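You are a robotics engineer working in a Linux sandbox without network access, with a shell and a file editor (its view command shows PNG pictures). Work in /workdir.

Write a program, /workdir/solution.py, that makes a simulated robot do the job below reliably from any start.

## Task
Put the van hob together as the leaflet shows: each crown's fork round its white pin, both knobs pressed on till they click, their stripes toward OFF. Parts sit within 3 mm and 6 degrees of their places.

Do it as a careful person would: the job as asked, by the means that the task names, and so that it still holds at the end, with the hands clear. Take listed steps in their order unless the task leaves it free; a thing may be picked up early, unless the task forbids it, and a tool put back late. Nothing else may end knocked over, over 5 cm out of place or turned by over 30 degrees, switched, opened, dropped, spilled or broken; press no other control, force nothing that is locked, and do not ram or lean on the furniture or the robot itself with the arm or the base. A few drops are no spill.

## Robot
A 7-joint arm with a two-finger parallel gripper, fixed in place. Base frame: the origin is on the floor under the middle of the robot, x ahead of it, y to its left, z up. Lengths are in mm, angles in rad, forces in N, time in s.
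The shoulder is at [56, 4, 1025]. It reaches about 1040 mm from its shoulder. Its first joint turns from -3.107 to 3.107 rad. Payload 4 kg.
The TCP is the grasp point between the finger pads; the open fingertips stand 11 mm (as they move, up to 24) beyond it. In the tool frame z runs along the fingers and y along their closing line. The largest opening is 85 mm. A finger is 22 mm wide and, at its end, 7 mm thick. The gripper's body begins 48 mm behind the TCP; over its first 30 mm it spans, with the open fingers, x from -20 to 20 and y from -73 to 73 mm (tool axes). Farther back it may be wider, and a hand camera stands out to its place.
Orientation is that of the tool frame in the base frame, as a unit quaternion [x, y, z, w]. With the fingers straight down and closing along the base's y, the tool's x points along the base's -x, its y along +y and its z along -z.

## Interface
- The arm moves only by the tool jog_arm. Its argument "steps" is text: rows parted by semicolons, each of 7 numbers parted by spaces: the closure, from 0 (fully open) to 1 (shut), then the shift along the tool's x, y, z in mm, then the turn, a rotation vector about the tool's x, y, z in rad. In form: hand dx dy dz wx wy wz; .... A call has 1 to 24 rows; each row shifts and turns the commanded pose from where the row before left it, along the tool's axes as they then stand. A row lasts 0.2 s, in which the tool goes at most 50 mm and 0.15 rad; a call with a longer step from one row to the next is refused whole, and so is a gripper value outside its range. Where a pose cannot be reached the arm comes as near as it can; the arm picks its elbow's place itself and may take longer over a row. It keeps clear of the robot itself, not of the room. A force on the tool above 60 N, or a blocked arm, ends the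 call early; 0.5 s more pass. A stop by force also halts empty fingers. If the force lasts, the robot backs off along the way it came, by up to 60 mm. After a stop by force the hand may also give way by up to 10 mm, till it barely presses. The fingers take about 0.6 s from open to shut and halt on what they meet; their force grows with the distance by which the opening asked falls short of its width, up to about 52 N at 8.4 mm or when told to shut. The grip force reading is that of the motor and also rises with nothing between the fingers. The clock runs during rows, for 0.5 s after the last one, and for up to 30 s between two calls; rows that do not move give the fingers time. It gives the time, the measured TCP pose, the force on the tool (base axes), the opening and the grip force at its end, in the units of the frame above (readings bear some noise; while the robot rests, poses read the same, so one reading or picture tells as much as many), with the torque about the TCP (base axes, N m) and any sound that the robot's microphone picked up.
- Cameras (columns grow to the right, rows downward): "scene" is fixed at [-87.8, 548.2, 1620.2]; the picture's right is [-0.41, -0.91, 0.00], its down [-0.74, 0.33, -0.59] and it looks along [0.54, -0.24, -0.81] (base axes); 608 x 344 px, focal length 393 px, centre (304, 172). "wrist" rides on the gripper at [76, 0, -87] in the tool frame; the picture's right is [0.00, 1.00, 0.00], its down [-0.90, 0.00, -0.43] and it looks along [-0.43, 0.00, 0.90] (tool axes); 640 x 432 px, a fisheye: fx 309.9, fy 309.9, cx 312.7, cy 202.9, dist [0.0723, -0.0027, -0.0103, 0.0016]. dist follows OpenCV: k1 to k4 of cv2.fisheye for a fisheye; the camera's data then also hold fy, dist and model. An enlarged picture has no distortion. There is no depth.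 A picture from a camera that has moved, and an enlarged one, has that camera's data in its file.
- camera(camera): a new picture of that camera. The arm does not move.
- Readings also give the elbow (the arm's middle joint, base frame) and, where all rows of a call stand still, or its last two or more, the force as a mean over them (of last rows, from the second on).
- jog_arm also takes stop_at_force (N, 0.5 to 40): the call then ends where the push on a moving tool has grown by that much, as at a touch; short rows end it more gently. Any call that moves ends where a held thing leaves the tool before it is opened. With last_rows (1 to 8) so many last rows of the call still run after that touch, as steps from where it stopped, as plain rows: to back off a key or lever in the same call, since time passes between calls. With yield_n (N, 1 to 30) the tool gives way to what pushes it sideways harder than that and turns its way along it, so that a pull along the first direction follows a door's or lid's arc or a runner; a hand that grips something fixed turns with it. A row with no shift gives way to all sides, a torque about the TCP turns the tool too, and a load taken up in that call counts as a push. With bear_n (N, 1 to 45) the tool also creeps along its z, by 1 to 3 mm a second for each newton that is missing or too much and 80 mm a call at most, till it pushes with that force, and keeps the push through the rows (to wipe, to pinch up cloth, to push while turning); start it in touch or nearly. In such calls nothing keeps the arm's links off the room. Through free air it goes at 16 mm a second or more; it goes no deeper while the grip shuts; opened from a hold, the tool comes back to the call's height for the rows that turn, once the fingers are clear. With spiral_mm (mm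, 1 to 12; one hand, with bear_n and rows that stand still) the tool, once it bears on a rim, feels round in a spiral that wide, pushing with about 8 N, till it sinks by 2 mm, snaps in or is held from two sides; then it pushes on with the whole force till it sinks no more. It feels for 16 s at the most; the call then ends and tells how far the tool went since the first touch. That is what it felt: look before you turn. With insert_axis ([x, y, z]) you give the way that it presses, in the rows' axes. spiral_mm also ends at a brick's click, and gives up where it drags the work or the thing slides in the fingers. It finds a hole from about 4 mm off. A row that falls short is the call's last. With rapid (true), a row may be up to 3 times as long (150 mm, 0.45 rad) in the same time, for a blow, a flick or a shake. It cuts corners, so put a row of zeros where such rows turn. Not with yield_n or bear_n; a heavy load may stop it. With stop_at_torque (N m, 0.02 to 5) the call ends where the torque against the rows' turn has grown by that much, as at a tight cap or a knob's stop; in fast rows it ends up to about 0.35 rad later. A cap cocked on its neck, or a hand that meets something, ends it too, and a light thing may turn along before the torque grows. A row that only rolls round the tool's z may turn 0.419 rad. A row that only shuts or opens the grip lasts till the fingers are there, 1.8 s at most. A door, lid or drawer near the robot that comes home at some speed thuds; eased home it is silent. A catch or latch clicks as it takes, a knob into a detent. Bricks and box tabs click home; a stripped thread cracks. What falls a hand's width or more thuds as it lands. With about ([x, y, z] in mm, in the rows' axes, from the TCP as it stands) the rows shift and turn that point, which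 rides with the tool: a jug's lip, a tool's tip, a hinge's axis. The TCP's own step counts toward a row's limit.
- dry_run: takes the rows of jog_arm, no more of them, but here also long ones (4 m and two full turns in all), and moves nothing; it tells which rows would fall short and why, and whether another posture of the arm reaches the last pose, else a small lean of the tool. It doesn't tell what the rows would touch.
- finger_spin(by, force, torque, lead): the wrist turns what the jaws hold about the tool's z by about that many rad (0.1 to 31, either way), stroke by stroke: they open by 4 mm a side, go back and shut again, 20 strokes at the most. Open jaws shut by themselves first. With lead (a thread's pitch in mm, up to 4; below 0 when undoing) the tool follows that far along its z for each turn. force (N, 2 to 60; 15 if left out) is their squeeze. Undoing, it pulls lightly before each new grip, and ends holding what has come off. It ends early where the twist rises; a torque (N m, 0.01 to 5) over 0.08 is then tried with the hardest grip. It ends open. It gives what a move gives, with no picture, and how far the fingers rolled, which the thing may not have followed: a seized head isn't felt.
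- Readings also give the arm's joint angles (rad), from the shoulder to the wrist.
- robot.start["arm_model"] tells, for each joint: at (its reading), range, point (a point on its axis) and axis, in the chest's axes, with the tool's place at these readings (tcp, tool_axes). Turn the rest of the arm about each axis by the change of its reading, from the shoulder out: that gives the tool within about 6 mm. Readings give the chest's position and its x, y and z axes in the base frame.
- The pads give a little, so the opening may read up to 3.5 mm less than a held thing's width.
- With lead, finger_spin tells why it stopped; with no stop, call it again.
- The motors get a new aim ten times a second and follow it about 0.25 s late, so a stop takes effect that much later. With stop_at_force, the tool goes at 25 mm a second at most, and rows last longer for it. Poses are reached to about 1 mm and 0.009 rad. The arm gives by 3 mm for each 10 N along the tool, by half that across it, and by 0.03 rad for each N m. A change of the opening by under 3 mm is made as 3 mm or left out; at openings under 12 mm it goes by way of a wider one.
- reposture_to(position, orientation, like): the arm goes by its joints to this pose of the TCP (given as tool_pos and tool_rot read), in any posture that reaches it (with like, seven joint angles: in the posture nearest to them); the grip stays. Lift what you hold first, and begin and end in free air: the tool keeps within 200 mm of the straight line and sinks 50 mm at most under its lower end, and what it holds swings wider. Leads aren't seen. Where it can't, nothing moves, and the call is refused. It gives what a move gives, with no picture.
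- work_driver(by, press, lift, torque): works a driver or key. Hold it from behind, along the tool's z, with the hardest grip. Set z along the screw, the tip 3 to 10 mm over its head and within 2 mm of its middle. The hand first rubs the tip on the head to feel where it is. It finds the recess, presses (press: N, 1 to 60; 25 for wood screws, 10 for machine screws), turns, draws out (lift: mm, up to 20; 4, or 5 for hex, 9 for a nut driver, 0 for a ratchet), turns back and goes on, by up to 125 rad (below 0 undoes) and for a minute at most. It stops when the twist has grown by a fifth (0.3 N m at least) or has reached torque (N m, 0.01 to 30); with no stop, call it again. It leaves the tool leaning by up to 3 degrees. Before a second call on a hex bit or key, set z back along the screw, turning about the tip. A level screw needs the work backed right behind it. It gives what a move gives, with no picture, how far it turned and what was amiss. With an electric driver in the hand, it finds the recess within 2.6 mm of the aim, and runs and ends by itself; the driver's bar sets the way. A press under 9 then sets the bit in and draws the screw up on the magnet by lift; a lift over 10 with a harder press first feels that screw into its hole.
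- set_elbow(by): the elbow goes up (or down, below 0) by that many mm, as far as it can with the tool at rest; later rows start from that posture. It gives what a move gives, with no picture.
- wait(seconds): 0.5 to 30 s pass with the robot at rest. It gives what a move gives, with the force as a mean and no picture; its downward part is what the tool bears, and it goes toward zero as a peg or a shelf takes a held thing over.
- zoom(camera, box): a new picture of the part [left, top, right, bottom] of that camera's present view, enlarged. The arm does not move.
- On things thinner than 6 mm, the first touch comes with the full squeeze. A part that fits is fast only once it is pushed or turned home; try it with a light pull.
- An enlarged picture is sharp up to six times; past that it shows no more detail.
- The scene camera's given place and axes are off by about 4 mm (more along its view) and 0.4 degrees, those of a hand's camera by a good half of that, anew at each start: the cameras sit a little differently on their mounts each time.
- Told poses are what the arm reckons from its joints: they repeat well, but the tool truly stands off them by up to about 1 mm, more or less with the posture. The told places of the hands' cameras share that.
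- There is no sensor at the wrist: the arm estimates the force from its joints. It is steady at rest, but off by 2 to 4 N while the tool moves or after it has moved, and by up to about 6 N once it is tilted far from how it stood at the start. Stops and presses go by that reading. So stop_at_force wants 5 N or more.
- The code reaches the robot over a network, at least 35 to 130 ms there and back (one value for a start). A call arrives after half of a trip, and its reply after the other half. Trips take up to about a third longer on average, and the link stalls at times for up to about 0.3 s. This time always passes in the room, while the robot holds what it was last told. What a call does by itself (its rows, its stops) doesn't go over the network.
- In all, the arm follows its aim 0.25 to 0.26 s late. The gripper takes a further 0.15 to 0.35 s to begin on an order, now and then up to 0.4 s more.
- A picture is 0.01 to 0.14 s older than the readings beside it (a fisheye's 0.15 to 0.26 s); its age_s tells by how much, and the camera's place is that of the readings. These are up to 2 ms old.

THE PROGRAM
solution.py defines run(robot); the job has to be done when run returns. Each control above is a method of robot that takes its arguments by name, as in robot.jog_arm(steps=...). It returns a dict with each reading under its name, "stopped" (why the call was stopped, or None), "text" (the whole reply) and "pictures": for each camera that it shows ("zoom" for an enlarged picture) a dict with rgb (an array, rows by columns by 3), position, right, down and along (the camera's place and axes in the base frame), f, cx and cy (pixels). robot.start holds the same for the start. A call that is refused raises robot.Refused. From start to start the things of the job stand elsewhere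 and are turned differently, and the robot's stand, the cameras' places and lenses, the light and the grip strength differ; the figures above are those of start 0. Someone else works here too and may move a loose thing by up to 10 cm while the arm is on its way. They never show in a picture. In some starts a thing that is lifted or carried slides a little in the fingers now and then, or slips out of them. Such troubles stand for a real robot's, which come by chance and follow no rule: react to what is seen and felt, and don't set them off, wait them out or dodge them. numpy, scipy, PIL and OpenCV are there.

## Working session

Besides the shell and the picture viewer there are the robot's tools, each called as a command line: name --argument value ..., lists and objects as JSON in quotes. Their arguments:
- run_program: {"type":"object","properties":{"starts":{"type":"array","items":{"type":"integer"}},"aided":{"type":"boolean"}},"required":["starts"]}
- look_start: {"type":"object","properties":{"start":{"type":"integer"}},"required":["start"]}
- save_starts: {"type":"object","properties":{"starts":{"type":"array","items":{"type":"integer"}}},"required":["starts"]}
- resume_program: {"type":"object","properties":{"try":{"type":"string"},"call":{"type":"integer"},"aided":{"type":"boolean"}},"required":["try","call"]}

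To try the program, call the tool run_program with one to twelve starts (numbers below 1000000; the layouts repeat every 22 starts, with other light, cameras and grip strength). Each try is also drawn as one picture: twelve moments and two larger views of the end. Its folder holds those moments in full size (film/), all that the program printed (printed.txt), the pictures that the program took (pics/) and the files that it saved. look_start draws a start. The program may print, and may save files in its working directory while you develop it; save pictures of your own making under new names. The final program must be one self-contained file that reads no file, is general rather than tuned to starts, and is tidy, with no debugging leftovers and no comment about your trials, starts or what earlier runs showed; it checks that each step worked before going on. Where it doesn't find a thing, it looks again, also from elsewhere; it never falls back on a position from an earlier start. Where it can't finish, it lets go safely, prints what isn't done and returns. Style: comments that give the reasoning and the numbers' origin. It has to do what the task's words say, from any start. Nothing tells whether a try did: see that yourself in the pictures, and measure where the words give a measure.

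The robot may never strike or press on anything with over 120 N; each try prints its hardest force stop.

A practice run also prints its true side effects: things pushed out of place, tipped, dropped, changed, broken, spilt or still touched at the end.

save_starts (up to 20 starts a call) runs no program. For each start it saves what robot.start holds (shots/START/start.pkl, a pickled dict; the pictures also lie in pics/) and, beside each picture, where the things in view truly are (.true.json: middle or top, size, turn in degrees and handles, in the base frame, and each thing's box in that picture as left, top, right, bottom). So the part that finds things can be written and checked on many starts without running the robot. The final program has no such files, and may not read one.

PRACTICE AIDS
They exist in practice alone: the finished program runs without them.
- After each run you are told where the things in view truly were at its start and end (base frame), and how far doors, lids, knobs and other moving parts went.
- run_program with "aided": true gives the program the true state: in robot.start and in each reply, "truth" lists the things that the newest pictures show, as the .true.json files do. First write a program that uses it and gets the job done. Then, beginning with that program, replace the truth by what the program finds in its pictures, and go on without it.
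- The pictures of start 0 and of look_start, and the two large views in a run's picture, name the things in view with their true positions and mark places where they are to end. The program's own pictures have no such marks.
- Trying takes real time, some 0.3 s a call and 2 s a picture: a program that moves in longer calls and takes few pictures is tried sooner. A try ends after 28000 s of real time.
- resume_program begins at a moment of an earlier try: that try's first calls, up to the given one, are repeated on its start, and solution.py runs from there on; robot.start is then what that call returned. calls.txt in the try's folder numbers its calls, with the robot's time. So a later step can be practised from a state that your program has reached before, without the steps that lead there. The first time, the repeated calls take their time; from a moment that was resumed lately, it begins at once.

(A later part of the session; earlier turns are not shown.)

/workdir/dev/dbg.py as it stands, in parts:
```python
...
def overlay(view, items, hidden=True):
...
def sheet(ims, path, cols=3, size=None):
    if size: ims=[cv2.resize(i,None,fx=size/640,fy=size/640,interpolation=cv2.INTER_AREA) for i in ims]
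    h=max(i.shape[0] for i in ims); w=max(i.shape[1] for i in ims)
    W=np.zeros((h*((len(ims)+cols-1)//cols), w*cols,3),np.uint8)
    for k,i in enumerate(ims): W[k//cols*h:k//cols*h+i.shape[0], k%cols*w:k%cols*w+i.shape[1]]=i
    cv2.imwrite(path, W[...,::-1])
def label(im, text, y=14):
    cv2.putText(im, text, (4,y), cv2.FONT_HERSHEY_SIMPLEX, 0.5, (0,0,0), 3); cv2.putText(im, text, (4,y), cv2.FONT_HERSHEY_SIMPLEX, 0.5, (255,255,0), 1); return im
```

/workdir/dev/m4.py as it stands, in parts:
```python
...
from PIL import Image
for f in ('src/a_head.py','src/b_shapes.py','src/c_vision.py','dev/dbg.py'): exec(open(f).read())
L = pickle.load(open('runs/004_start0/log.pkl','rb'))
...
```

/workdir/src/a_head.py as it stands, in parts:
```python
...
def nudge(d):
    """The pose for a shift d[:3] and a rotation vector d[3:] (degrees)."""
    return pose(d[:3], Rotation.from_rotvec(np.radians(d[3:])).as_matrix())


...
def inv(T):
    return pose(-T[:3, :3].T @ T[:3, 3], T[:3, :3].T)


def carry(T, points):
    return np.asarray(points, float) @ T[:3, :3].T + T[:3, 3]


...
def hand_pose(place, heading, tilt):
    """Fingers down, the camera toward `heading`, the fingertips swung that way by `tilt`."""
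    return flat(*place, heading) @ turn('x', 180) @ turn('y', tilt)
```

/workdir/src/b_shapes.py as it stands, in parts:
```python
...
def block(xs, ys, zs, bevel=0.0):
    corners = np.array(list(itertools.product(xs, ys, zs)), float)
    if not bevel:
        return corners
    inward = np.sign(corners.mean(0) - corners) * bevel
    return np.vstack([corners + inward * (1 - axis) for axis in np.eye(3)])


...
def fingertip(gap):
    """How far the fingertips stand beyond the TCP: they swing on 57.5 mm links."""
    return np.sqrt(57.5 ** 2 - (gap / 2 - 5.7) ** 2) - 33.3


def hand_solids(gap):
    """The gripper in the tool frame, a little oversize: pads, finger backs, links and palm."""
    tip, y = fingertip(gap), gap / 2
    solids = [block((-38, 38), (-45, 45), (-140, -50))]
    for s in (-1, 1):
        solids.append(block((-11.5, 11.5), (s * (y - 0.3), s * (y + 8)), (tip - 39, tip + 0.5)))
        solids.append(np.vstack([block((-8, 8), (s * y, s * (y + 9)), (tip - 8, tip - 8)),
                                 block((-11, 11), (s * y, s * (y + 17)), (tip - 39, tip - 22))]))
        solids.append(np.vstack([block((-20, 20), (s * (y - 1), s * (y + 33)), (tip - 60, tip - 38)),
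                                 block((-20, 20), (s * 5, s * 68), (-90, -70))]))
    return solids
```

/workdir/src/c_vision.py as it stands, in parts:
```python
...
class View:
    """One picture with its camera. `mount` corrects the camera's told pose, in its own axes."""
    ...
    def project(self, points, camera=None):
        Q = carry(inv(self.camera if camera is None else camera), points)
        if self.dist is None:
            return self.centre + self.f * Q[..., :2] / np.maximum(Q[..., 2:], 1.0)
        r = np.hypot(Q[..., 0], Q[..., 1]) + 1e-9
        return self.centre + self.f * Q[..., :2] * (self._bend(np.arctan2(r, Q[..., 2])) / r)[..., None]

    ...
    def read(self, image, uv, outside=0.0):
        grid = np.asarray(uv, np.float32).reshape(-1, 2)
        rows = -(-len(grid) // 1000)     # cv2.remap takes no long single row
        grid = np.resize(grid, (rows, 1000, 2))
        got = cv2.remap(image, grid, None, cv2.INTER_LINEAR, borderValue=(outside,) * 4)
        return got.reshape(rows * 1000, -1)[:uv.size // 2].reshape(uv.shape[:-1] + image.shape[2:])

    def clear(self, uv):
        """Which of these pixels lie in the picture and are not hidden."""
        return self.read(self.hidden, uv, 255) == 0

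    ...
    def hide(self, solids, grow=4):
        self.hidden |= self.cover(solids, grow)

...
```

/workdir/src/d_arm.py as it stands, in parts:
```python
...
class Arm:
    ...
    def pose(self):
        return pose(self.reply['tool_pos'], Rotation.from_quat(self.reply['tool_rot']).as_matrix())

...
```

run_program --starts '[0]' --aided true

```text
start 0: the program ran to its end; ended at 211 s after 176 calls; force stops 0; side effects: none; picture: runs/005_start0/film.png
truly, at the start (base frame, mm): large burner crown middle [602.0, 24.0, 750.0], turned 28.0 degrees; large burner lid middle [188.0, 468.0, 747.0], turned -75.0 degrees; small burner crown middle [283.0, 399.0, 750.0], turned -70.0 degrees; small burner lid middle [672.0, -47.0, 747.0], turned -128.0 degrees; pan support middle [346.0, 580.0, 764.0], turned -128.0 degrees; pan support middle [812.0, 105.0, 764.0], turned 37.0 degrees; hob knob middle [435.0, 168.0, 753.0], turned -82.0 degrees; hob knob middle [742.0, 6.0, 753.0], turned 80.0 degrees
truly, at the end (base frame, mm): large burner crown middle [520.0, 378.0, 793.0], turned -45.0 degrees; large burner lid middle [523.0, 382.0, 804.0], turned -100.0 degrees; small burner crown middle [283.0, 399.0, 750.0], turned -70.0 degrees; small burner lid middle [672.0, -47.0, 747.0], turned -128.0 degrees; pan support middle [523.0, 382.0, 798.0], turned 135.0 degrees; pan support middle [812.0, 105.0, 764.0], turned 37.0 degrees; hob knob middle [487.0, 275.0, 797.0], turned -45.0 degrees; hob knob middle [742.0, 6.0, 753.0], turned 80.0 degrees; van hob middle [569.0, 301.0, 771.0], turned -45.0 degrees; hob leaflet middle [719.0, 558.0, 873.0], turned -41.0 degrees
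7.2 [488.1, 275.7, 822.7] F [-2.9, -3.3, 21.0] gap 12.0 51.8 None [0.644, 0.709, 0.122, 1.604, -0.113, 0.826, 0.311] ['mean force: [-2.89, -3.24, 20.88]']
at [ 0.62 -0.05  1.72 -0.06 -0.29  0.02]
lower 198.8 [488.0, 275.7, 821.9] F [-5.4, -2.6, 30.3] gap 12.0 51.1 None [0.648, 0.714, 0.126, 1.599, -0.112, 0.831, 0.305] ['heard: snap']
rest 199.8 [487.9, 275.6, 821.9] F [-5.3, -2.9, 29.7] gap 12.0 51.6 None [0.646, 0.714, 0.126, 1.6, -0.112, 0.829, 0.305] ['mean force: [-5.31, -2.69, 29.9]']
at [ 0.28 -0.08  0.92 -0.22 -0.09 -0.08]
seated 0.6 [ 0.08  0.16  0.73 -0.01  0.57 -0.05] [0.16 0.05 0.18 0.19 0.2  0.34]
open 202.8 [487.9, 275.6, 821.8] F [-0.3, -1.6, 0.8] gap 25.5 0.1 None [0.646, 0.712, 0.124, 1.602, -0.11, 0.827, 0.305] ['mean force: [-0.31, -1.46, 0.82]']
after 0.75 [ 0.42  0.17  0.69 -0.01  0.22  0.01] [0.17 0.04 0.23 0.13 0.24 0.17] [{'name': 'large burner crown', 'centre': [520.0, 378.0, 793.0], 'size': [54.0, 65.0, 20.0], 'yaw': -45.0, 'tilt': 0, 'foot_top_z': [783.0, 803.0]}, {'name': 'large burner lid', 'centre': [523.0, 382.0, 804.0], 'size': [56.0, 56.0, 14.0], 'yaw': -100.0, 'tilt': 0, 'foot_top_z': [797.0, 811.0]}, {'name': 'small burner crown', 'centre': [283.0, 399.0, 750.0], 'size': [42.0, 53.0, 20.0], 'yaw': -70.0, 'tilt': 0, 'foot_top_z': [740.0, 760.0]}, {'name': 'small burner lid', 'centre': [672.0, -47.0, 747.0], 'size': [44.0, 44.0, 14.0], 'yaw': -128.0, 'tilt': 0, 'foot_top_z': [740.0, 754.0]}, {'name': 'pan support', 'centre': [523.0, 382.0, 798.0], 'size': [136.0, 136.0, 49.0], 'yaw': 135.0, 'tilt': 0, 'foot_top_z': [774.0, 823.0]}, {'name': 'pan support', 'centre': [812.0, 105.0, 764.0], 'size': [136.0, 136.0, 49.0], 'yaw': 37.0, 'tilt': 0, 'foot_top_z': [740.0, 789.0]}, {'name': 'hob knob', 'centre': [487.0, 275.0, 797.0], 'size': [36.0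, 36.0, 26.0], 'yaw': -45.0, 'tilt': 0, 'foot_top_z': [784.0, 810.0]}, {'name': 'hob knob', 'centre': [742.0, 6.0, 753.0], 'size': [36.0, 36.0, 26.0], 'yaw': 80.0, 'tilt': 0, 'foot_top_z': [740.0, 766.0]}, {'name': 'van hob', 'centre': [569.0, 301.0, 771.0], 'size': [380.0, 220.0, 62.0], 'yaw': -45.0, 'tilt': 0, 'foot_top_z': [740.0, 802.0]}, {'name': 'hob leaflet', 'centre': [719.0, 558.0, 873.0], 'size': [420.0, 193.0, 265.0], 'yaw': -41.0, 'tilt': 0, 'foot_top_z': [740.0, 1005.0]}]
go 210.7 [499.8, 250.2, 950.1] F [-0.5, 0.3, 0.0] gap 85.1 0.1 None [0.482, 0.354, 0.045, 1.819, -0.209, 0.651, 0.49] []
   err [ 0.03 -0.28 -0.09 -0.24 -0.15 -0.05] [ 0.45  0.35  0.    1.82 -0.19  0.64  0.47]
```

```bash
cd /workdir; cut -c1-210 runs/005_start0/printed.txt | sed "s/\['mean force.*//; s/\[{'name.*//" | grep -v '^rest\|^   err'
cat > dev/env.py <<'EOF'
import pickle, json, glob, sys, os
from PIL import Image
for f in sorted(glob.glob('/workdir/src/*.py'))+['/workdir/dev/dbg.py']: exec(compile(open(f).read(), f, 'exec'))
def load(run,n):
    f=glob.glob(f'runs/{run}/pics/{n:03d}_*.png')[-1]; d=json.load(open(f[:-4]+'.json')); d['rgb']=np.array(Image.open(f).convert('RGB')); return d
EOF
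cat > dev/v1.py <<'EOF'
exec(open('dev/env.py').read())
L = pickle.load(open('runs/005_start0/log.pkl','rb'))
mount = nudge(np.r_[-1.5,0.02,1.7,np.degrees([-.0019,-.0015,-.0035])])
ims=[]
for z in L:
    v=View(z,mount); v.hide([carry(z['T'],x) for x in hand_solids(z['gap'])],0)
    ims.append(label(overlay(v,[]),z['tag']))
sheet(ims[:5]+[i for i,z in zip(ims,L) if z['tag'].split()[-1] in('hover','hob','seated','after')],'pics/a.png',6,320)
EOF
python dev/v1.py
```

```text
repost 8.3 [450.4, 200.1, 1079.8] F [-0.2, -1.6, 1.5] gap 85.1 0.1 None [0.452, 0.307, -0.028, 1.381, 0.009, 1.456, 0.044] []
go 13.1 [400.1, 499.4, 900.3] F [-0.7, 0.1, 0.9] gap 85.1 0.1 None [0.913, 0.614, -0.126, 1.566, 0.199, 0.627, -0.269] []
grip 0.10 14.4 [400.1, 499.4, 900.2] F [-0.8, 0.1, 0.9] gap 77.3 0.0 None [0.913, 0.614, -0.126, 1.564, 0.199, 0.627, -0.269] 
grip 0.20 16.0 [400.1, 499.4, 900.2] F [-0.7, 0.1, 0.9] gap 68.0 0.1 None [0.913, 0.614, -0.126, 1.564, 0.199, 0.627, -0.269] 
grip 0.30 17.6 [400.1, 499.4, 900.2] F [-0.8, 0.1, 1.0] gap 59.9 0.1 None [0.913, 0.614, -0.126, 1.564, 0.199, 0.627, -0.269] 
grip 0.40 20.3 [400.1, 499.4, 900.2] F [-0.7, 0.2, 1.1] gap 51.2 0.1 None [0.913, 0.614, -0.126, 1.564, 0.199, 0.627, -0.269] 
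grip 0.50 21.9 [400.1, 499.4, 900.2] F [-0.6, 0.1, 0.8] gap 42.0 0.1 None [0.913, 0.614, -0.126, 1.564, 0.199, 0.627, -0.269] 
grip 0.60 24.4 [400.0, 499.4, 900.2] F [-0.7, 0.2, 0.8] gap 33.9 0.0 None [0.913, 0.614, -0.126, 1.564, 0.199, 0.627, -0.269] 
grip 0.70 25.7 [400.1, 499.4, 900.2] F [-0.6, 0.2, 0.8] gap 25.2 0.1 None [0.913, 0.614, -0.126, 1.564, 0.199, 0.627, -0.269] 
grip 0.80 27.3 [400.1, 499.4, 900.2] F [-0.8, 0.2, 0.8] gap 17.1 0.1 None [0.913, 0.614, -0.126, 1.564, 0.199, 0.627, -0.269] 
grip 0.90 30.1 [400.1, 499.4, 900.2] F [-0.5, 0.1, 0.9] gap 8.4 0.2 None [0.913, 0.614, -0.126, 1.564, 0.199, 0.627, -0.269] 
grip 1.00 31.7 [400.1, 499.4, 900.2] F [-0.7, 0.1, 0.8] gap 0.0 37.6 None [0.913, 0.614, -0.126, 1.564, 0.199, 0.627, -0.269] 
grip 0.80 34.4 [400.1, 499.4, 900.2] F [-0.6, 0.1, 0.8] gap 16.8 0.2 None [0.913, 0.614, -0.126, 1.564, 0.199, 0.627, -0.269] 
grip 0.50 37.2 [400.1, 499.4, 900.2] F [-0.7, 0.1, 0.9] gap 42.8 0.1 None [0.913, 0.614, -0.126, 1.564, 0.199, 0.627, -0.269] 
grip 0.00 40.1 [400.1, 499.4, 900.2] F [-0.7, 0.1, 0.8] gap 85.1 0.0 None [0.913, 0.614, -0.126, 1.564, 0.199, 0.627, -0.269] 
===== crownL
go 48.6 [600.8, 24.5, 815.2] F [-1.5, 0.3, 0.1] gap 72.5 0.0 None [-0.41, 0.988, -0.677, 1.292, 0.349, 1.131, 1.847] []
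pre 0.87 [ 0.54 -0.23  0.15 -0.   -0.01  0.49] [0.06 0.04 0.13 0.1  0.1  0.18]
down 53.1 [602.3, 23.9, 769.8] F [-0.5, 0.5, 1.4] gap 72.5 0.0 None [-0.4, 1.058, -0.651, 1.304, 0.379, 1.056, 1.855] []
[-0.09  0.4   0.36 -0.02  0.02 -0.1 ]
shut 55.9 [602.2, 23.6, 770.6] F [-0.8, -0.6, 1.6] gap 54.0 51.5 None [-0.4, 1.056, -0.653, 1.304, 0.379, 1.058, 1.857] 
gripped 0.8633333333333333 [ 0.32  0.55  0.07  0.55 -0.71  0.29] [0.13 0.12 0.15 0.4  0.35 0.84] vs nominal [ 0.11  0.36 -0.35  0.51 -0.72  0.2 ]
lifted 59.4 [601.8, 23.6, 810.5] F [0.5, 0.2, -1.6] gap 54.0 51.5 None [-0.407, 0.998, -0.674, 1.285, 0.353, 1.131, 1.857] 
lifted 0.8433333333333334 [-0.35 -0.5  -0.42 -0.63  0.05  0.93] [0.14 0.11 0.16 0.35 0.36 0.89]
go 64.8 [518.6, 376.0, 840.3] F [-1.5, -0.3, 1.5] gap 54.0 51.8 None [0.7, 0.705, 0.049, 1.585, -0.112, 0.581, 0.183] []
hover 0.6866666666666666 [-0.52  0.93  0.66  0.38  0.45 -1.02] [0.12 0.15 0.22 0.48 0.32 1.07]
hob 1.0 124 [ 0.06  0.03 -0.14 -0.01  0.07  0.01] [0.12 0.11 0.7  0.48 0.37 0.06]
aim [-0.15 -0.25 16.    0.35 -0.06 -0.06]
aim 69.4 [519.0, 377.9, 829.7] F [-0.1, -1.0, 1.0] gap 54.0 51.7 None [0.7, 0.728, 0.044, 1.578, -0.106, 0.574, 0.194] 
lower 73.3 [519.4, 377.4, 813.7] F [-0.3, 0.3, 2.1] gap 54.0 51.0 stopped in row 15: the force on the tool changed by as much as was asked; the commanded pose now lies on the row's line, as far along as the too
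at [-0.13  0.2  -0.01 -0.11 -0.1   0.37]
seated 0.6866666666666666 [-0.4   0.27  0.06 -0.02 -0.19  0.66] [0.11 0.13 0.19 0.43 0.31 1.01]
open 77.3 [519.6, 377.4, 813.6] F [0.2, 0.3, 1.5] gap 68.0 0.1 None [0.682, 0.756, 0.028, 1.583, -0.11, 0.545, 0.211] 
after 0.6966666666666667 [-0.1   0.26 -0.07  0.15 -0.48  0.39] [0.13 0.18 0.22 0.62 0.4  0.22] 
===== lidL
go 87.8 [186.7, 463.8, 809.8] F [-0.8, 1.4, 2.3] gap 73.9 0.0 None [1.312, 0.588, -0.009, 1.993, 0.105, 0.298, -0.195] []
pre 0.77 [-0.66  0.11 -0.03  0.    0.    0.  ] [0.06 0.03 0.13 0.1  0.1  0.01]
down 92.4 [186.1, 462.4, 764.6] F [0.2, -0.7, 2.0] gap 73.9 0.0 None [1.328, 0.691, 0.012, 2.023, 0.108, 0.166, -0.206] []
[-0.28  0.23  0.44 -0.06  0.27  0.21]
shut 95.8 [186.1, 462.3, 764.8] F [0.6, -0.7, 2.2] gap 55.2 51.0 None [1.326, 0.689, 0.012, 2.023, 0.108, 0.166, -0.206] 
gripped 0.5933333333333334 [-0.58 -0.3  -0.48  0.82  1.03  0.  ] [0.14 0.05 0.19 0.43 0.53 0.01] vs nominal [-0.4  -0.04 -0.19  0.76  1.21  0.2 ]
lifted 99.2 [186.0, 462.4, 805.4] F [-1.0, 0.2, -2.3] gap 55.2 51.5 None [1.314, 0.595, -0.007, 2.002, 0.105, 0.281, -0.197] 
lifted 0.8033333333333333 [ 0.21 -0.06  1.1  -0.8  -0.77  0.  ] [0.09 0.04 0.14 0.3  0.41 0.01]
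go 104.3 [519.2, 378.1, 850.4] F [-1.3, -0.6, 0.4] gap 55.2 51.6 None [0.703, 0.693, 0.047, 1.569, -0.093, 0.611, 0.175] []
hover 0.7466666666666667 [ 0.41 -0.42  0.35 -0.06 -0.22  0.  ] [0.09 0.05 0.15 0.31 0.35 0.01]
hob 1.0 141 [ 0.09  0.24  0.09 -0.07  0.03 -0.01] [0.08 0.08 0.61 0.36 0.32 0.04]
aim [-0.17 -0.58 15.58 -0.06  0.19  0.07]
aim 109.2 [519.6, 377.4, 837.9] F [-0.6, 1.3, -0.7] gap 55.2 51.3 None [0.691, 0.717, 0.037, 1.564, -0.094, 0.602, 0.188] 
lower 112.8 [519.7, 378.1, 821.7] F [-1.0, -0.5, 6.1] gap 55.2 51.6 None [0.686, 0.744, 0.03, 1.578, -0.098, 0.562, 0.194] []
at [ 0.43 -0.12 -0.62  0.03  0.15  0.19]
seated 0.72 [-0.13  0.06 -0.85  0.04  0.14  0.19] [0.1  0.05 0.15 0.32 0.37 0.01]
open 117.5 [519.7, 378.0, 821.8] F [-0.7, -1.1, 2.2] gap 70.0 0.0 None [0.689, 0.744, 0.031, 1.578, -0.096, 0.562, 0.192] 
after 0.7966666666666666 [-0.08  0.04 -0.8   0.12  0.04  0.19] [0.09 0.07 0.17 0.51 0.51 0.01] 
===== support
go 128.0 [351.5, 537.0, 846.2] F [-1.6, 0.3, 1.2] gap 22.4 0.1 None [0.754, 0.777, -0.342, 1.501, 0.014, 0.628, 0.709] []
pre 0.94 [-0.2  -0.26 -0.42  0.02 -0.01 -0.32] [0.03 0.03 0.07 0.05 0.05 0.04]
down 132.4 [351.4, 536.8, 800.6] F [-0.1, 1.6, 2.5] gap 22.4 0.0 None [0.768, 0.846, -0.325, 1.534, 0.031, 0.525, 0.709] []
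[-0.15  0.07  0.16 -0.24 -0.21 -0.2 ]
shut 135.1 [351.3, 536.8, 800.6] F [-0.6, 0.3, 5.3] gap 3.9 48.1 None [0.768, 0.846, -0.325, 1.534, 0.031, 0.525, 0.71] 
gripped 0.9433333333333334 [-0.25  0.29 -0.06 -0.02  0.01  0.21] [0.03 0.03 0.07 0.07 0.06 0.05] vs nominal [ 0.13  0.39  0.35  0.19 -0.28  0.09]
lifted 138.6 [351.1, 537.6, 840.7] F [-0.3, -0.2, -1.7] gap 3.9 48.7 None [0.766, 0.784, -0.335, 1.503, 0.026, 0.618, 0.696] 
lifted 0.9533333333333334 [ 0.   -0.36 -0.66  0.    0.05  0.01] [0.03 0.03 0.07 0.07 0.06 0.04]
go 144.2 [480.5, 381.5, 861.6] F [-1.3, 0.4, -0.2] gap 3.9 48.2 None [1.19, 0.693, 0.499, 1.635, -0.094, 0.639, -0.766] []
hover 0.87 [ 0.81 -0.43 -0.4  -0.06  0.11 -0.02] [0.04 0.03 0.07 0.08 0.06 0.05]
hob 0.963963963963964 107 [ 0.08  0.06 -0.27  0.07  0.13  0.01] [0.07 0.07 0.15 0.2  0.13 0.04]
aim [-0.29 -0.41 15.73 -0.15 -0.04 -0.31]
aim 148.8 [479.4, 381.5, 849.4] F [-1.3, -0.1, 0.5] gap 3.9 48.6 None [1.187, 0.71, 0.492, 1.649, -0.099, 0.609, -0.768] 
lower 152.9 [479.3, 382.5, 834.7] F [-1.5, -0.7, 2.8] gap 3.9 48.5 stopped in row 15: the force on the tool changed by as much as was asked; the commanded pose now lies on the row's line, as far along as the to
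at [-0.55  0.08  1.12 -0.01 -0.16  0.19]
seated 0.7733333333333333 [-0.41  0.19  1.06 -0.2  -0.02  0.18] [0.04 0.03 0.07 0.08 0.06 0.05]
open 156.8 [479.0, 381.5, 834.7] F [-1.4, -0.3, 1.0] gap 17.9 0.0 None [1.176, 0.731, 0.478, 1.669, -0.106, 0.564, -0.761] 
after 0.7633333333333333 [-0.53  0.04  1.11 -0.18 -0.05  0.18] [0.03 0.03 0.07 0.07 0.06 0.04] 
===== knob
go 167.0 [435.0, 167.1, 821.5] F [-1.6, -0.3, 1.8] gap 30.0 0.1 None [0.618, 0.565, 0.284, 1.944, -0.241, 0.672, -0.044] []
pre 0.9666666666666667 [ 0.31  0.03  0.32  0.   -0.01  0.17] [0.08 0.03 0.16 0.08 0.1  0.17]
down 171.6 [436.1, 168.5, 777.8] F [-1.0, 1.1, 0.8] gap 30.0 0.2 None [0.588, 0.658, 0.241, 1.97, -0.279, 0.55, -0.016] []
[ 0.85 -0.31  0.32 -0.1  -0.24  0.14]
shut 174.5 [436.1, 168.7, 778.0] F [-1.1, 1.2, 1.3] gap 12.0 51.5 None [0.588, 0.658, 0.239, 1.97, -0.279, 0.55, -0.016] 
gripped 0.9366666666666666 [-0.14  0.12 -0.18 -0.05  0.54 -0.07] [0.08 0.05 0.14 0.18 0.17 0.33] vs nominal [-0.86 -0.32 -0.07  0.05  0.3  -0.05]
lifted 177.9 [435.5, 168.5, 818.2] F [-1.3, -0.5, 0.3] gap 12.0 52.5 None [0.614, 0.572, 0.274, 1.944, -0.241, 0.658, -0.049] 
lifted 0.9333333333333333 [-0.05  0.14 -0.18  0.19  0.05  0.25] [0.08 0.04 0.14 0.17 0.16 0.33]
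go 182.2 [487.8, 275.2, 850.0] F [-2.0, 0.9, 0.6] gap 12.0 51.7 None [0.653, 0.665, 0.134, 1.581, -0.11, 0.894, 0.305] []
hover 0.9566666666666667 [-0.95 -0.07  0.55 -0.15  0.04 -0.2 ] [0.07 0.04 0.13 0.17 0.16 0.33]
hob 0.7966666666666666 239 [ 0.12 -0.19 -0.05 -0.06  0.04  0.01] [0.04 0.04 0.07 0.08 0.05 0.02]
aim [ 0.04 -0.36 16.62 -0.01 -0.18 -0.08]
aim 187.0 [488.0, 275.1, 837.6] F [-1.3, 1.0, 1.2] gap 12.0 51.9 None [0.649, 0.686, 0.131, 1.593, -0.112, 0.862, 0.309] 
lower 190.4 [488.4, 275.7, 823.1] F [-0.6, -0.1, 1.3] gap 12.0 51.8 stopped in row 14: the force on the tool changed by as much as was asked; the commanded pose now lies on the row's line, as far along as the t
at [ 0.47 -0.08  2.13  0.1   0.39 -0.08]
lower 193.3 [488.2, 275.6, 822.9] F [-0.7, -0.6, 10.4] gap 12.0 51.3 None [0.642, 0.71, 0.122, 1.6, -0.112, 0.833, 0.319] []
at [ 0.56 -0.07  1.92  0.03 -0.08  0.53]
lower 196.1 [488.1, 275.7, 822.7] F [-3.0, -3.2, 20.9] gap 12.0 51.9 None [0.644, 0.709, 0.122, 1.604, -0.113, 0.826, 0.311] []
at [ 0.62 -0.05  1.72 -0.06 -0.29  0.02]
lower 198.8 [488.0, 275.7, 821.9] F [-5.4, -2.6, 30.3] gap 12.0 51.1 None [0.648, 0.714, 0.126, 1.599, -0.112, 0.831, 0.305] ['heard: snap']
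at [ 0.28 -0.08  0.92 -0.22 -0.09 -0.08]
seated 0.6 [ 0.08  0.16  0.73 -0.01  0.57 -0.05] [0.16 0.05 0.18 0.19 0.2  0.34]
open 202.8 [487.9, 275.6, 821.8] F [-0.3, -1.6, 0.8] gap 25.5 0.1 None [0.646, 0.712, 0.124, 1.602, -0.11, 0.827, 0.305] 
after 0.75 [ 0.42  0.17  0.69 -0.01  0.22  0.01] [0.17 0.04 0.23 0.13 0.24 0.17] 
go 210.7 [499.8, 250.2, 950.1] F [-0.5, 0.3, 0.0] gap 85.1 0.1 None [0.482, 0.354, 0.045, 1.819, -0.209, 0.651, 0.49] []
```

View /workdir/pics/a.png

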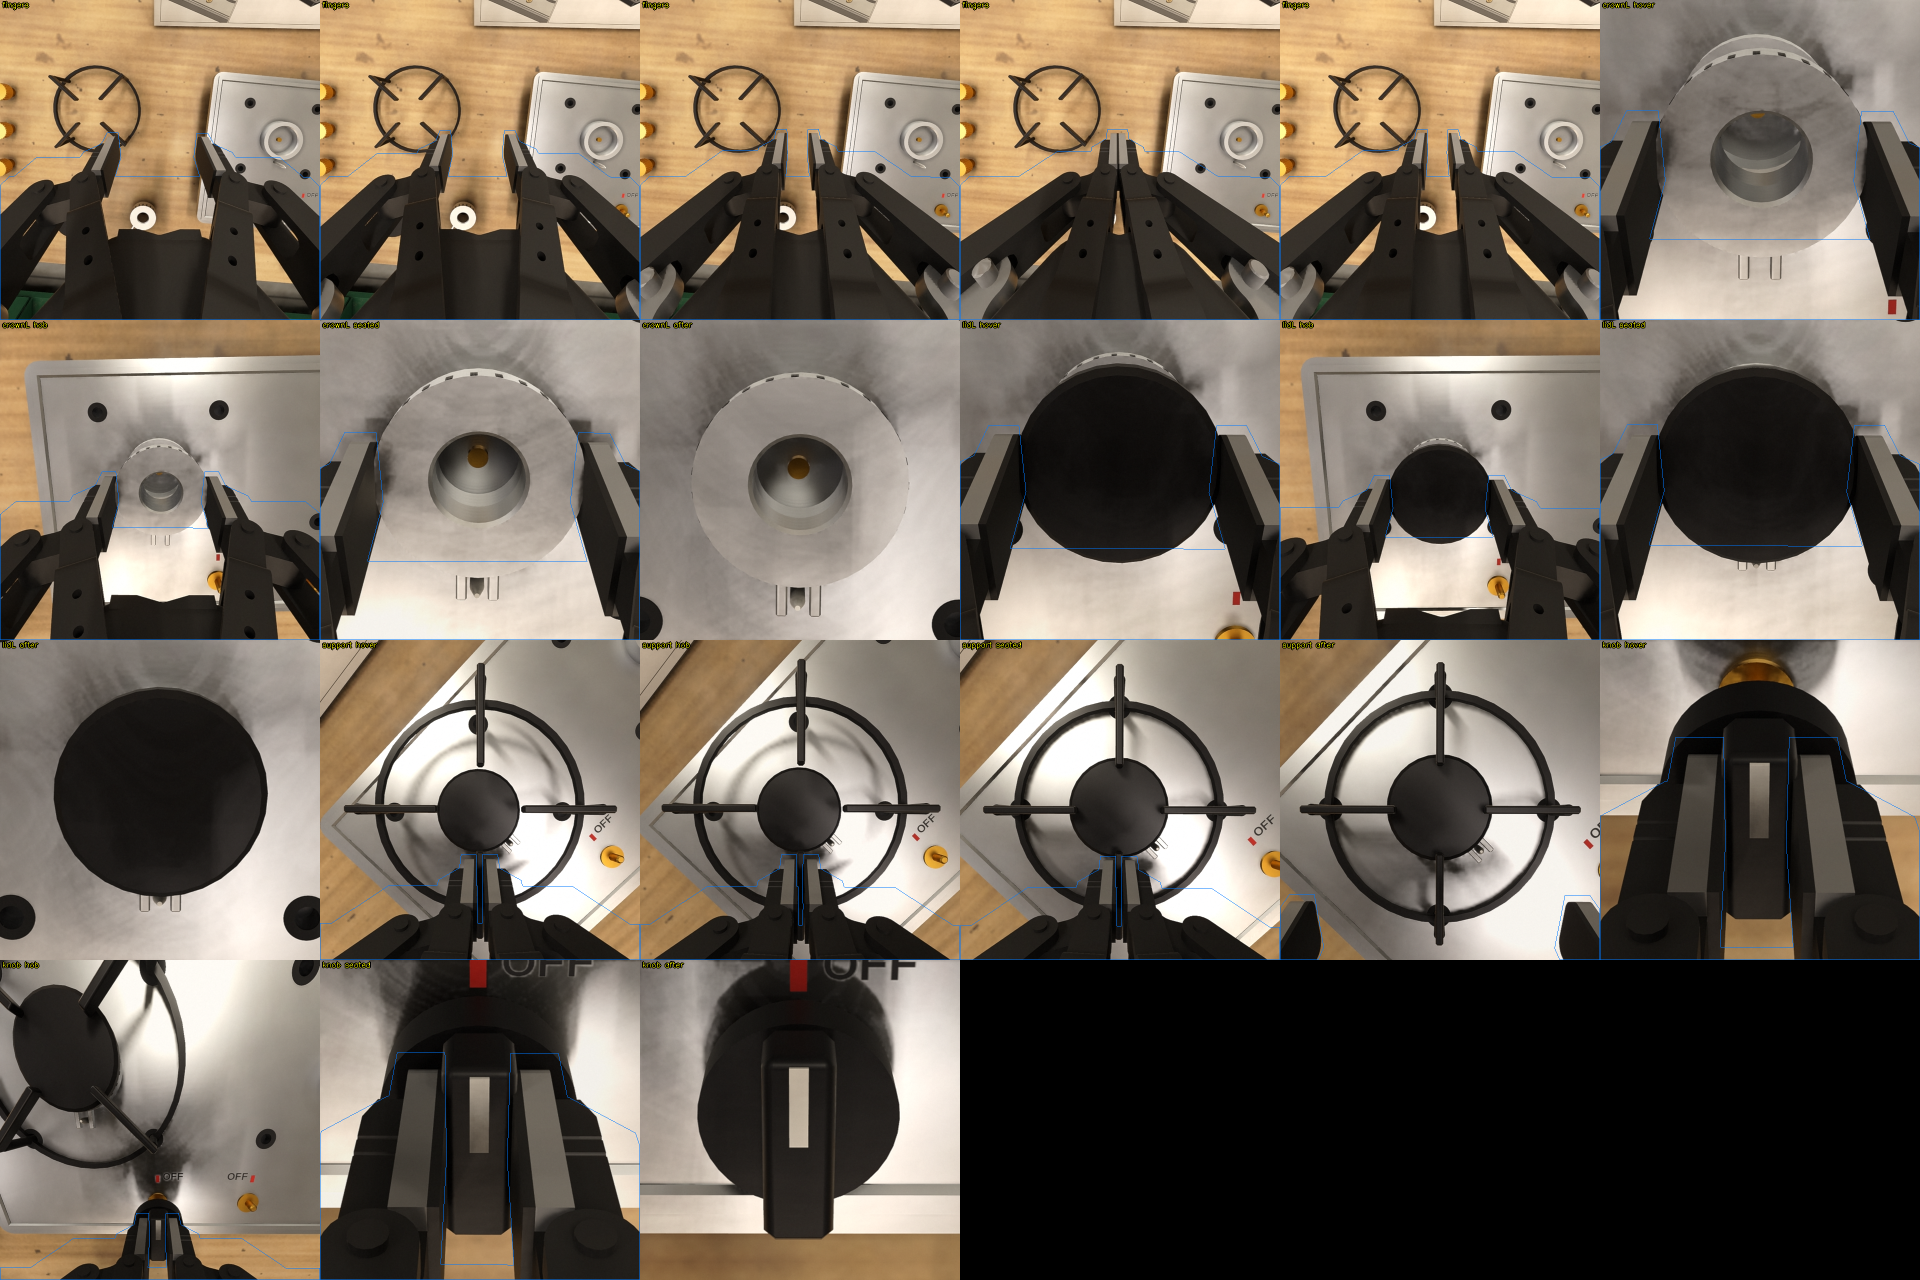

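```bash
cd /workdir; python - <<'EOF'
s=open('src/b_shapes.py').read()
i=s.index('def hand_solids')
s=s[:i]+'''def hand_solids(gap):
    """The gripper in the tool frame, a little oversize: palm, pads, finger backs and links."""
    tip, y = fingertip(gap), gap / 2
    solids = [block((-20, 20), (-40, 40), (-80, -52)), block((-38, 38), (-45, 45), (-140, -74))]
    for s in (-1, 1):
        def slab(x, inner, outer, *zs):
            return block((-x, x), (s * inner, s * outer), zs)
        solids += [slab(11.3, y - 0.2, y + 7.5, tip - 38, tip + 0.3),
                   np.vstack([slab(8, y + 1, y + 9, tip - 5), slab(10, y + 1, y + 17, tip - 39, tip - 22)]),
                   np.vstack([slab(20, y + 1, y + 13, tip - 38), slab(20, 6, 22, -64)]),
                   np.vstack([slab(15, y + 1, y + 32, tip - 42, tip - 52), slab(15, 30, 72, -72)])]
    return solids

'''
open('src/b_shapes.py','w').write(s)
EOF
cat > dev/v1.py <<'EOF'
exec(open('dev/env.py').read())
L = pickle.load(open('runs/005_start0/log.pkl','rb'))
mount = nudge(np.r_[-1.5,0.02,1.7,np.degrees([-.0019,-.0015,-.0035])])
ims=[]
for z in L:
    v=View(z,mount); v.hide([carry(z['T'],x) for x in hand_solids(z['gap'])],0)
    ims.append(label(overlay(v,[]),z['tag']))
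s=pickle.load(open('shots/0/start.pkl','rb')); v=View(s['pictures']['wrist'],mount); a=pose(s['tool_pos'],Rotation.from_quat(s['tool_rot']).as_matrix()); v.hide([carry(a,x) for x in hand_solids(85)],0)
sheet([ims[0],ims[2],overlay(v,[])]+[i for i,z in zip(ims,L) if z['tag'] in('crownL lifted','knob lifted','crownL hob')],'pics/a.png',3)
cam=inv(a)@v.told
# coverage of survey poses
g=np.mgrid[-560:560:5.,-330:260:5.].transpose(1,2,0); P=np.dstack([g,np.zeros(g.shape[:2])])
from scipy.ndimage import minimum_filter
for tilt,yc,d,xs in((25,-140,420,(-300,0,300)),(35,-130,420,(-300,0,300)),(30,-150,450,(-300,0,300)),(30,-150,420,(-340,-115,115,340))):
    cov=np.zeros(g.shape[:2],int)
    for x in xs:
        T=hand_pose((0,0,0),90,tilt); C=T@cam; T[:3,3]=np.array([x,yc,0])-d*C[:3,2]-C[:3,3]; C=T@cam
        ok=v.clear(v.project(P,C)); ok=minimum_filter(ok,11)&(np.linalg.norm(P[...,:2]-C[:2,3],axis=-1)<C[2,3]*1.0)
        cov+=ok
    print(tilt,yc,d,xs); print('\n'.join(''.join(str(c) if c else '.' for c in row) for row in cov[::3,::-8].T))
EOF
python dev/v1.py
```

```text
25 -140 420 (-300, 0, 300)
...........................................................................
...........................................................................
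...........................................................................
111111111111111122222222222222222222333222222222222222222221111111111111111
111111111111112222222222222222222233333332222222222222222222211111111111111
111111111111122222222222222222222333333333322222222222222222222111111111111
111111111111222222222222222222223333333333332222222222222222222211111111111
111111111112222222222222222222233333333333333222222222222222222221111111111
111111111122222222222222222222333333333333333222222222222222222221111111111
111111111122222222222222222222333333333333333322222222222222222222111111111
111111111122222222222222222222333333333333333322222222222222222222111111111
1111......22222222222222111...22233333333333221...11122222222222221......11
..........1222222221111111....1222222332222221.....111111222222221.........
...........222222111111111.....222222111122221.....111111111122221.........
..........11111111111111111...11111111111111111...11111111111111111........
35 -130 420 (-300, 0, 300)
...........................................................................
...........................................................................
......1111111111111111111122221111111111111111222211111111111111111111.....
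..111111111111111111112222222222221111111122222222222211111111111111111111.
111111111111111111222222222222222222212222222222222222222111111111111111111
111111111111111122222222222222222222333322222222222222222222111111111111111
111111111111112222222222222222222233333332222222222222222222211111111111111
111111111111122222222222222222222333333333322222222222222222222111111111111
111111111111222222222222222222223333333333332222222222222222222211111111111
111111111112222222222222222222233333333333333222222222222222222221111111111
111111111122222222222222222222333333333333333222222222222222222221111111111
111.......2222222222222111....2223333333333221....1112222222222221.......11
..........1222222222111111....1222222333222221.....111111222222221.........
...........111111111111111.....111111111111111.....111111111111111.........
..........1111111111111111....1111111111111111....1111111111111111.........
30 -150 450 (-300, 0, 300)
...........................................................................
...........................................................................
111111111111111111112222222222222222111122222222222222221111111111111111111
111111111111111112222222222222222222233222222222222222222221111111111111111
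111111111111111222222222222222222223333332222222222222222222211111111111111
111111111111122222222222222222222333333333322222222222222222222111111111111
111111111112222222222222222222233333333333333222222222222222222221111111111
111111111122222222222222222222333333333333333322222222222222222222111111111
111111111222222222222222222223333333333333333332222222222222222222211111111
111111112222222222222222222233333333333333333332222222222222222222211111111
111111112222222222222222222233333333333333333333222222222222222222221111111
1111....1222222222222222111112222333333333332222.1111222222222222222.....11
1.......1122222222222111111.11222222333332222221..111111222222222221.......
........112222221111111111..1122222211111122221...11111111111122221........
..........11111111111111111...11111111111111111...11111111111111111........
30 -150 420 (-340, -115, 115, 340)
...........................................................................
...........................................................................
...........................................................................
111111111111222222222222222333333222222222333333222222222222222211111111111
111111111222222222222222233333333333222233333333333222222222222222111111111
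111111122222222222222223333333333333333333333333333332222222222222221111111
111111222222222222222333333333333333444433333333333333322222222222222211111
111122222222222222223333333333333334444443333333333333332222222222222221111
111222222222222222233333333333333344444444333333333333333222222222222222111
111222222222222222333333333333333444444444433333333333333322222222222222211
112222222222222222333333333333333444444444433333333333333322222222222222211
1111111222222222212222332222223323333343333223322222232222112222222221111..
..11111122222111112222222222211113333333333211112222232222111112222221111..
...1111122111111112222222111111112222333222111111111222222111111111111111..
........1111111111111111111111111111111111111111111112111111111111111......
```

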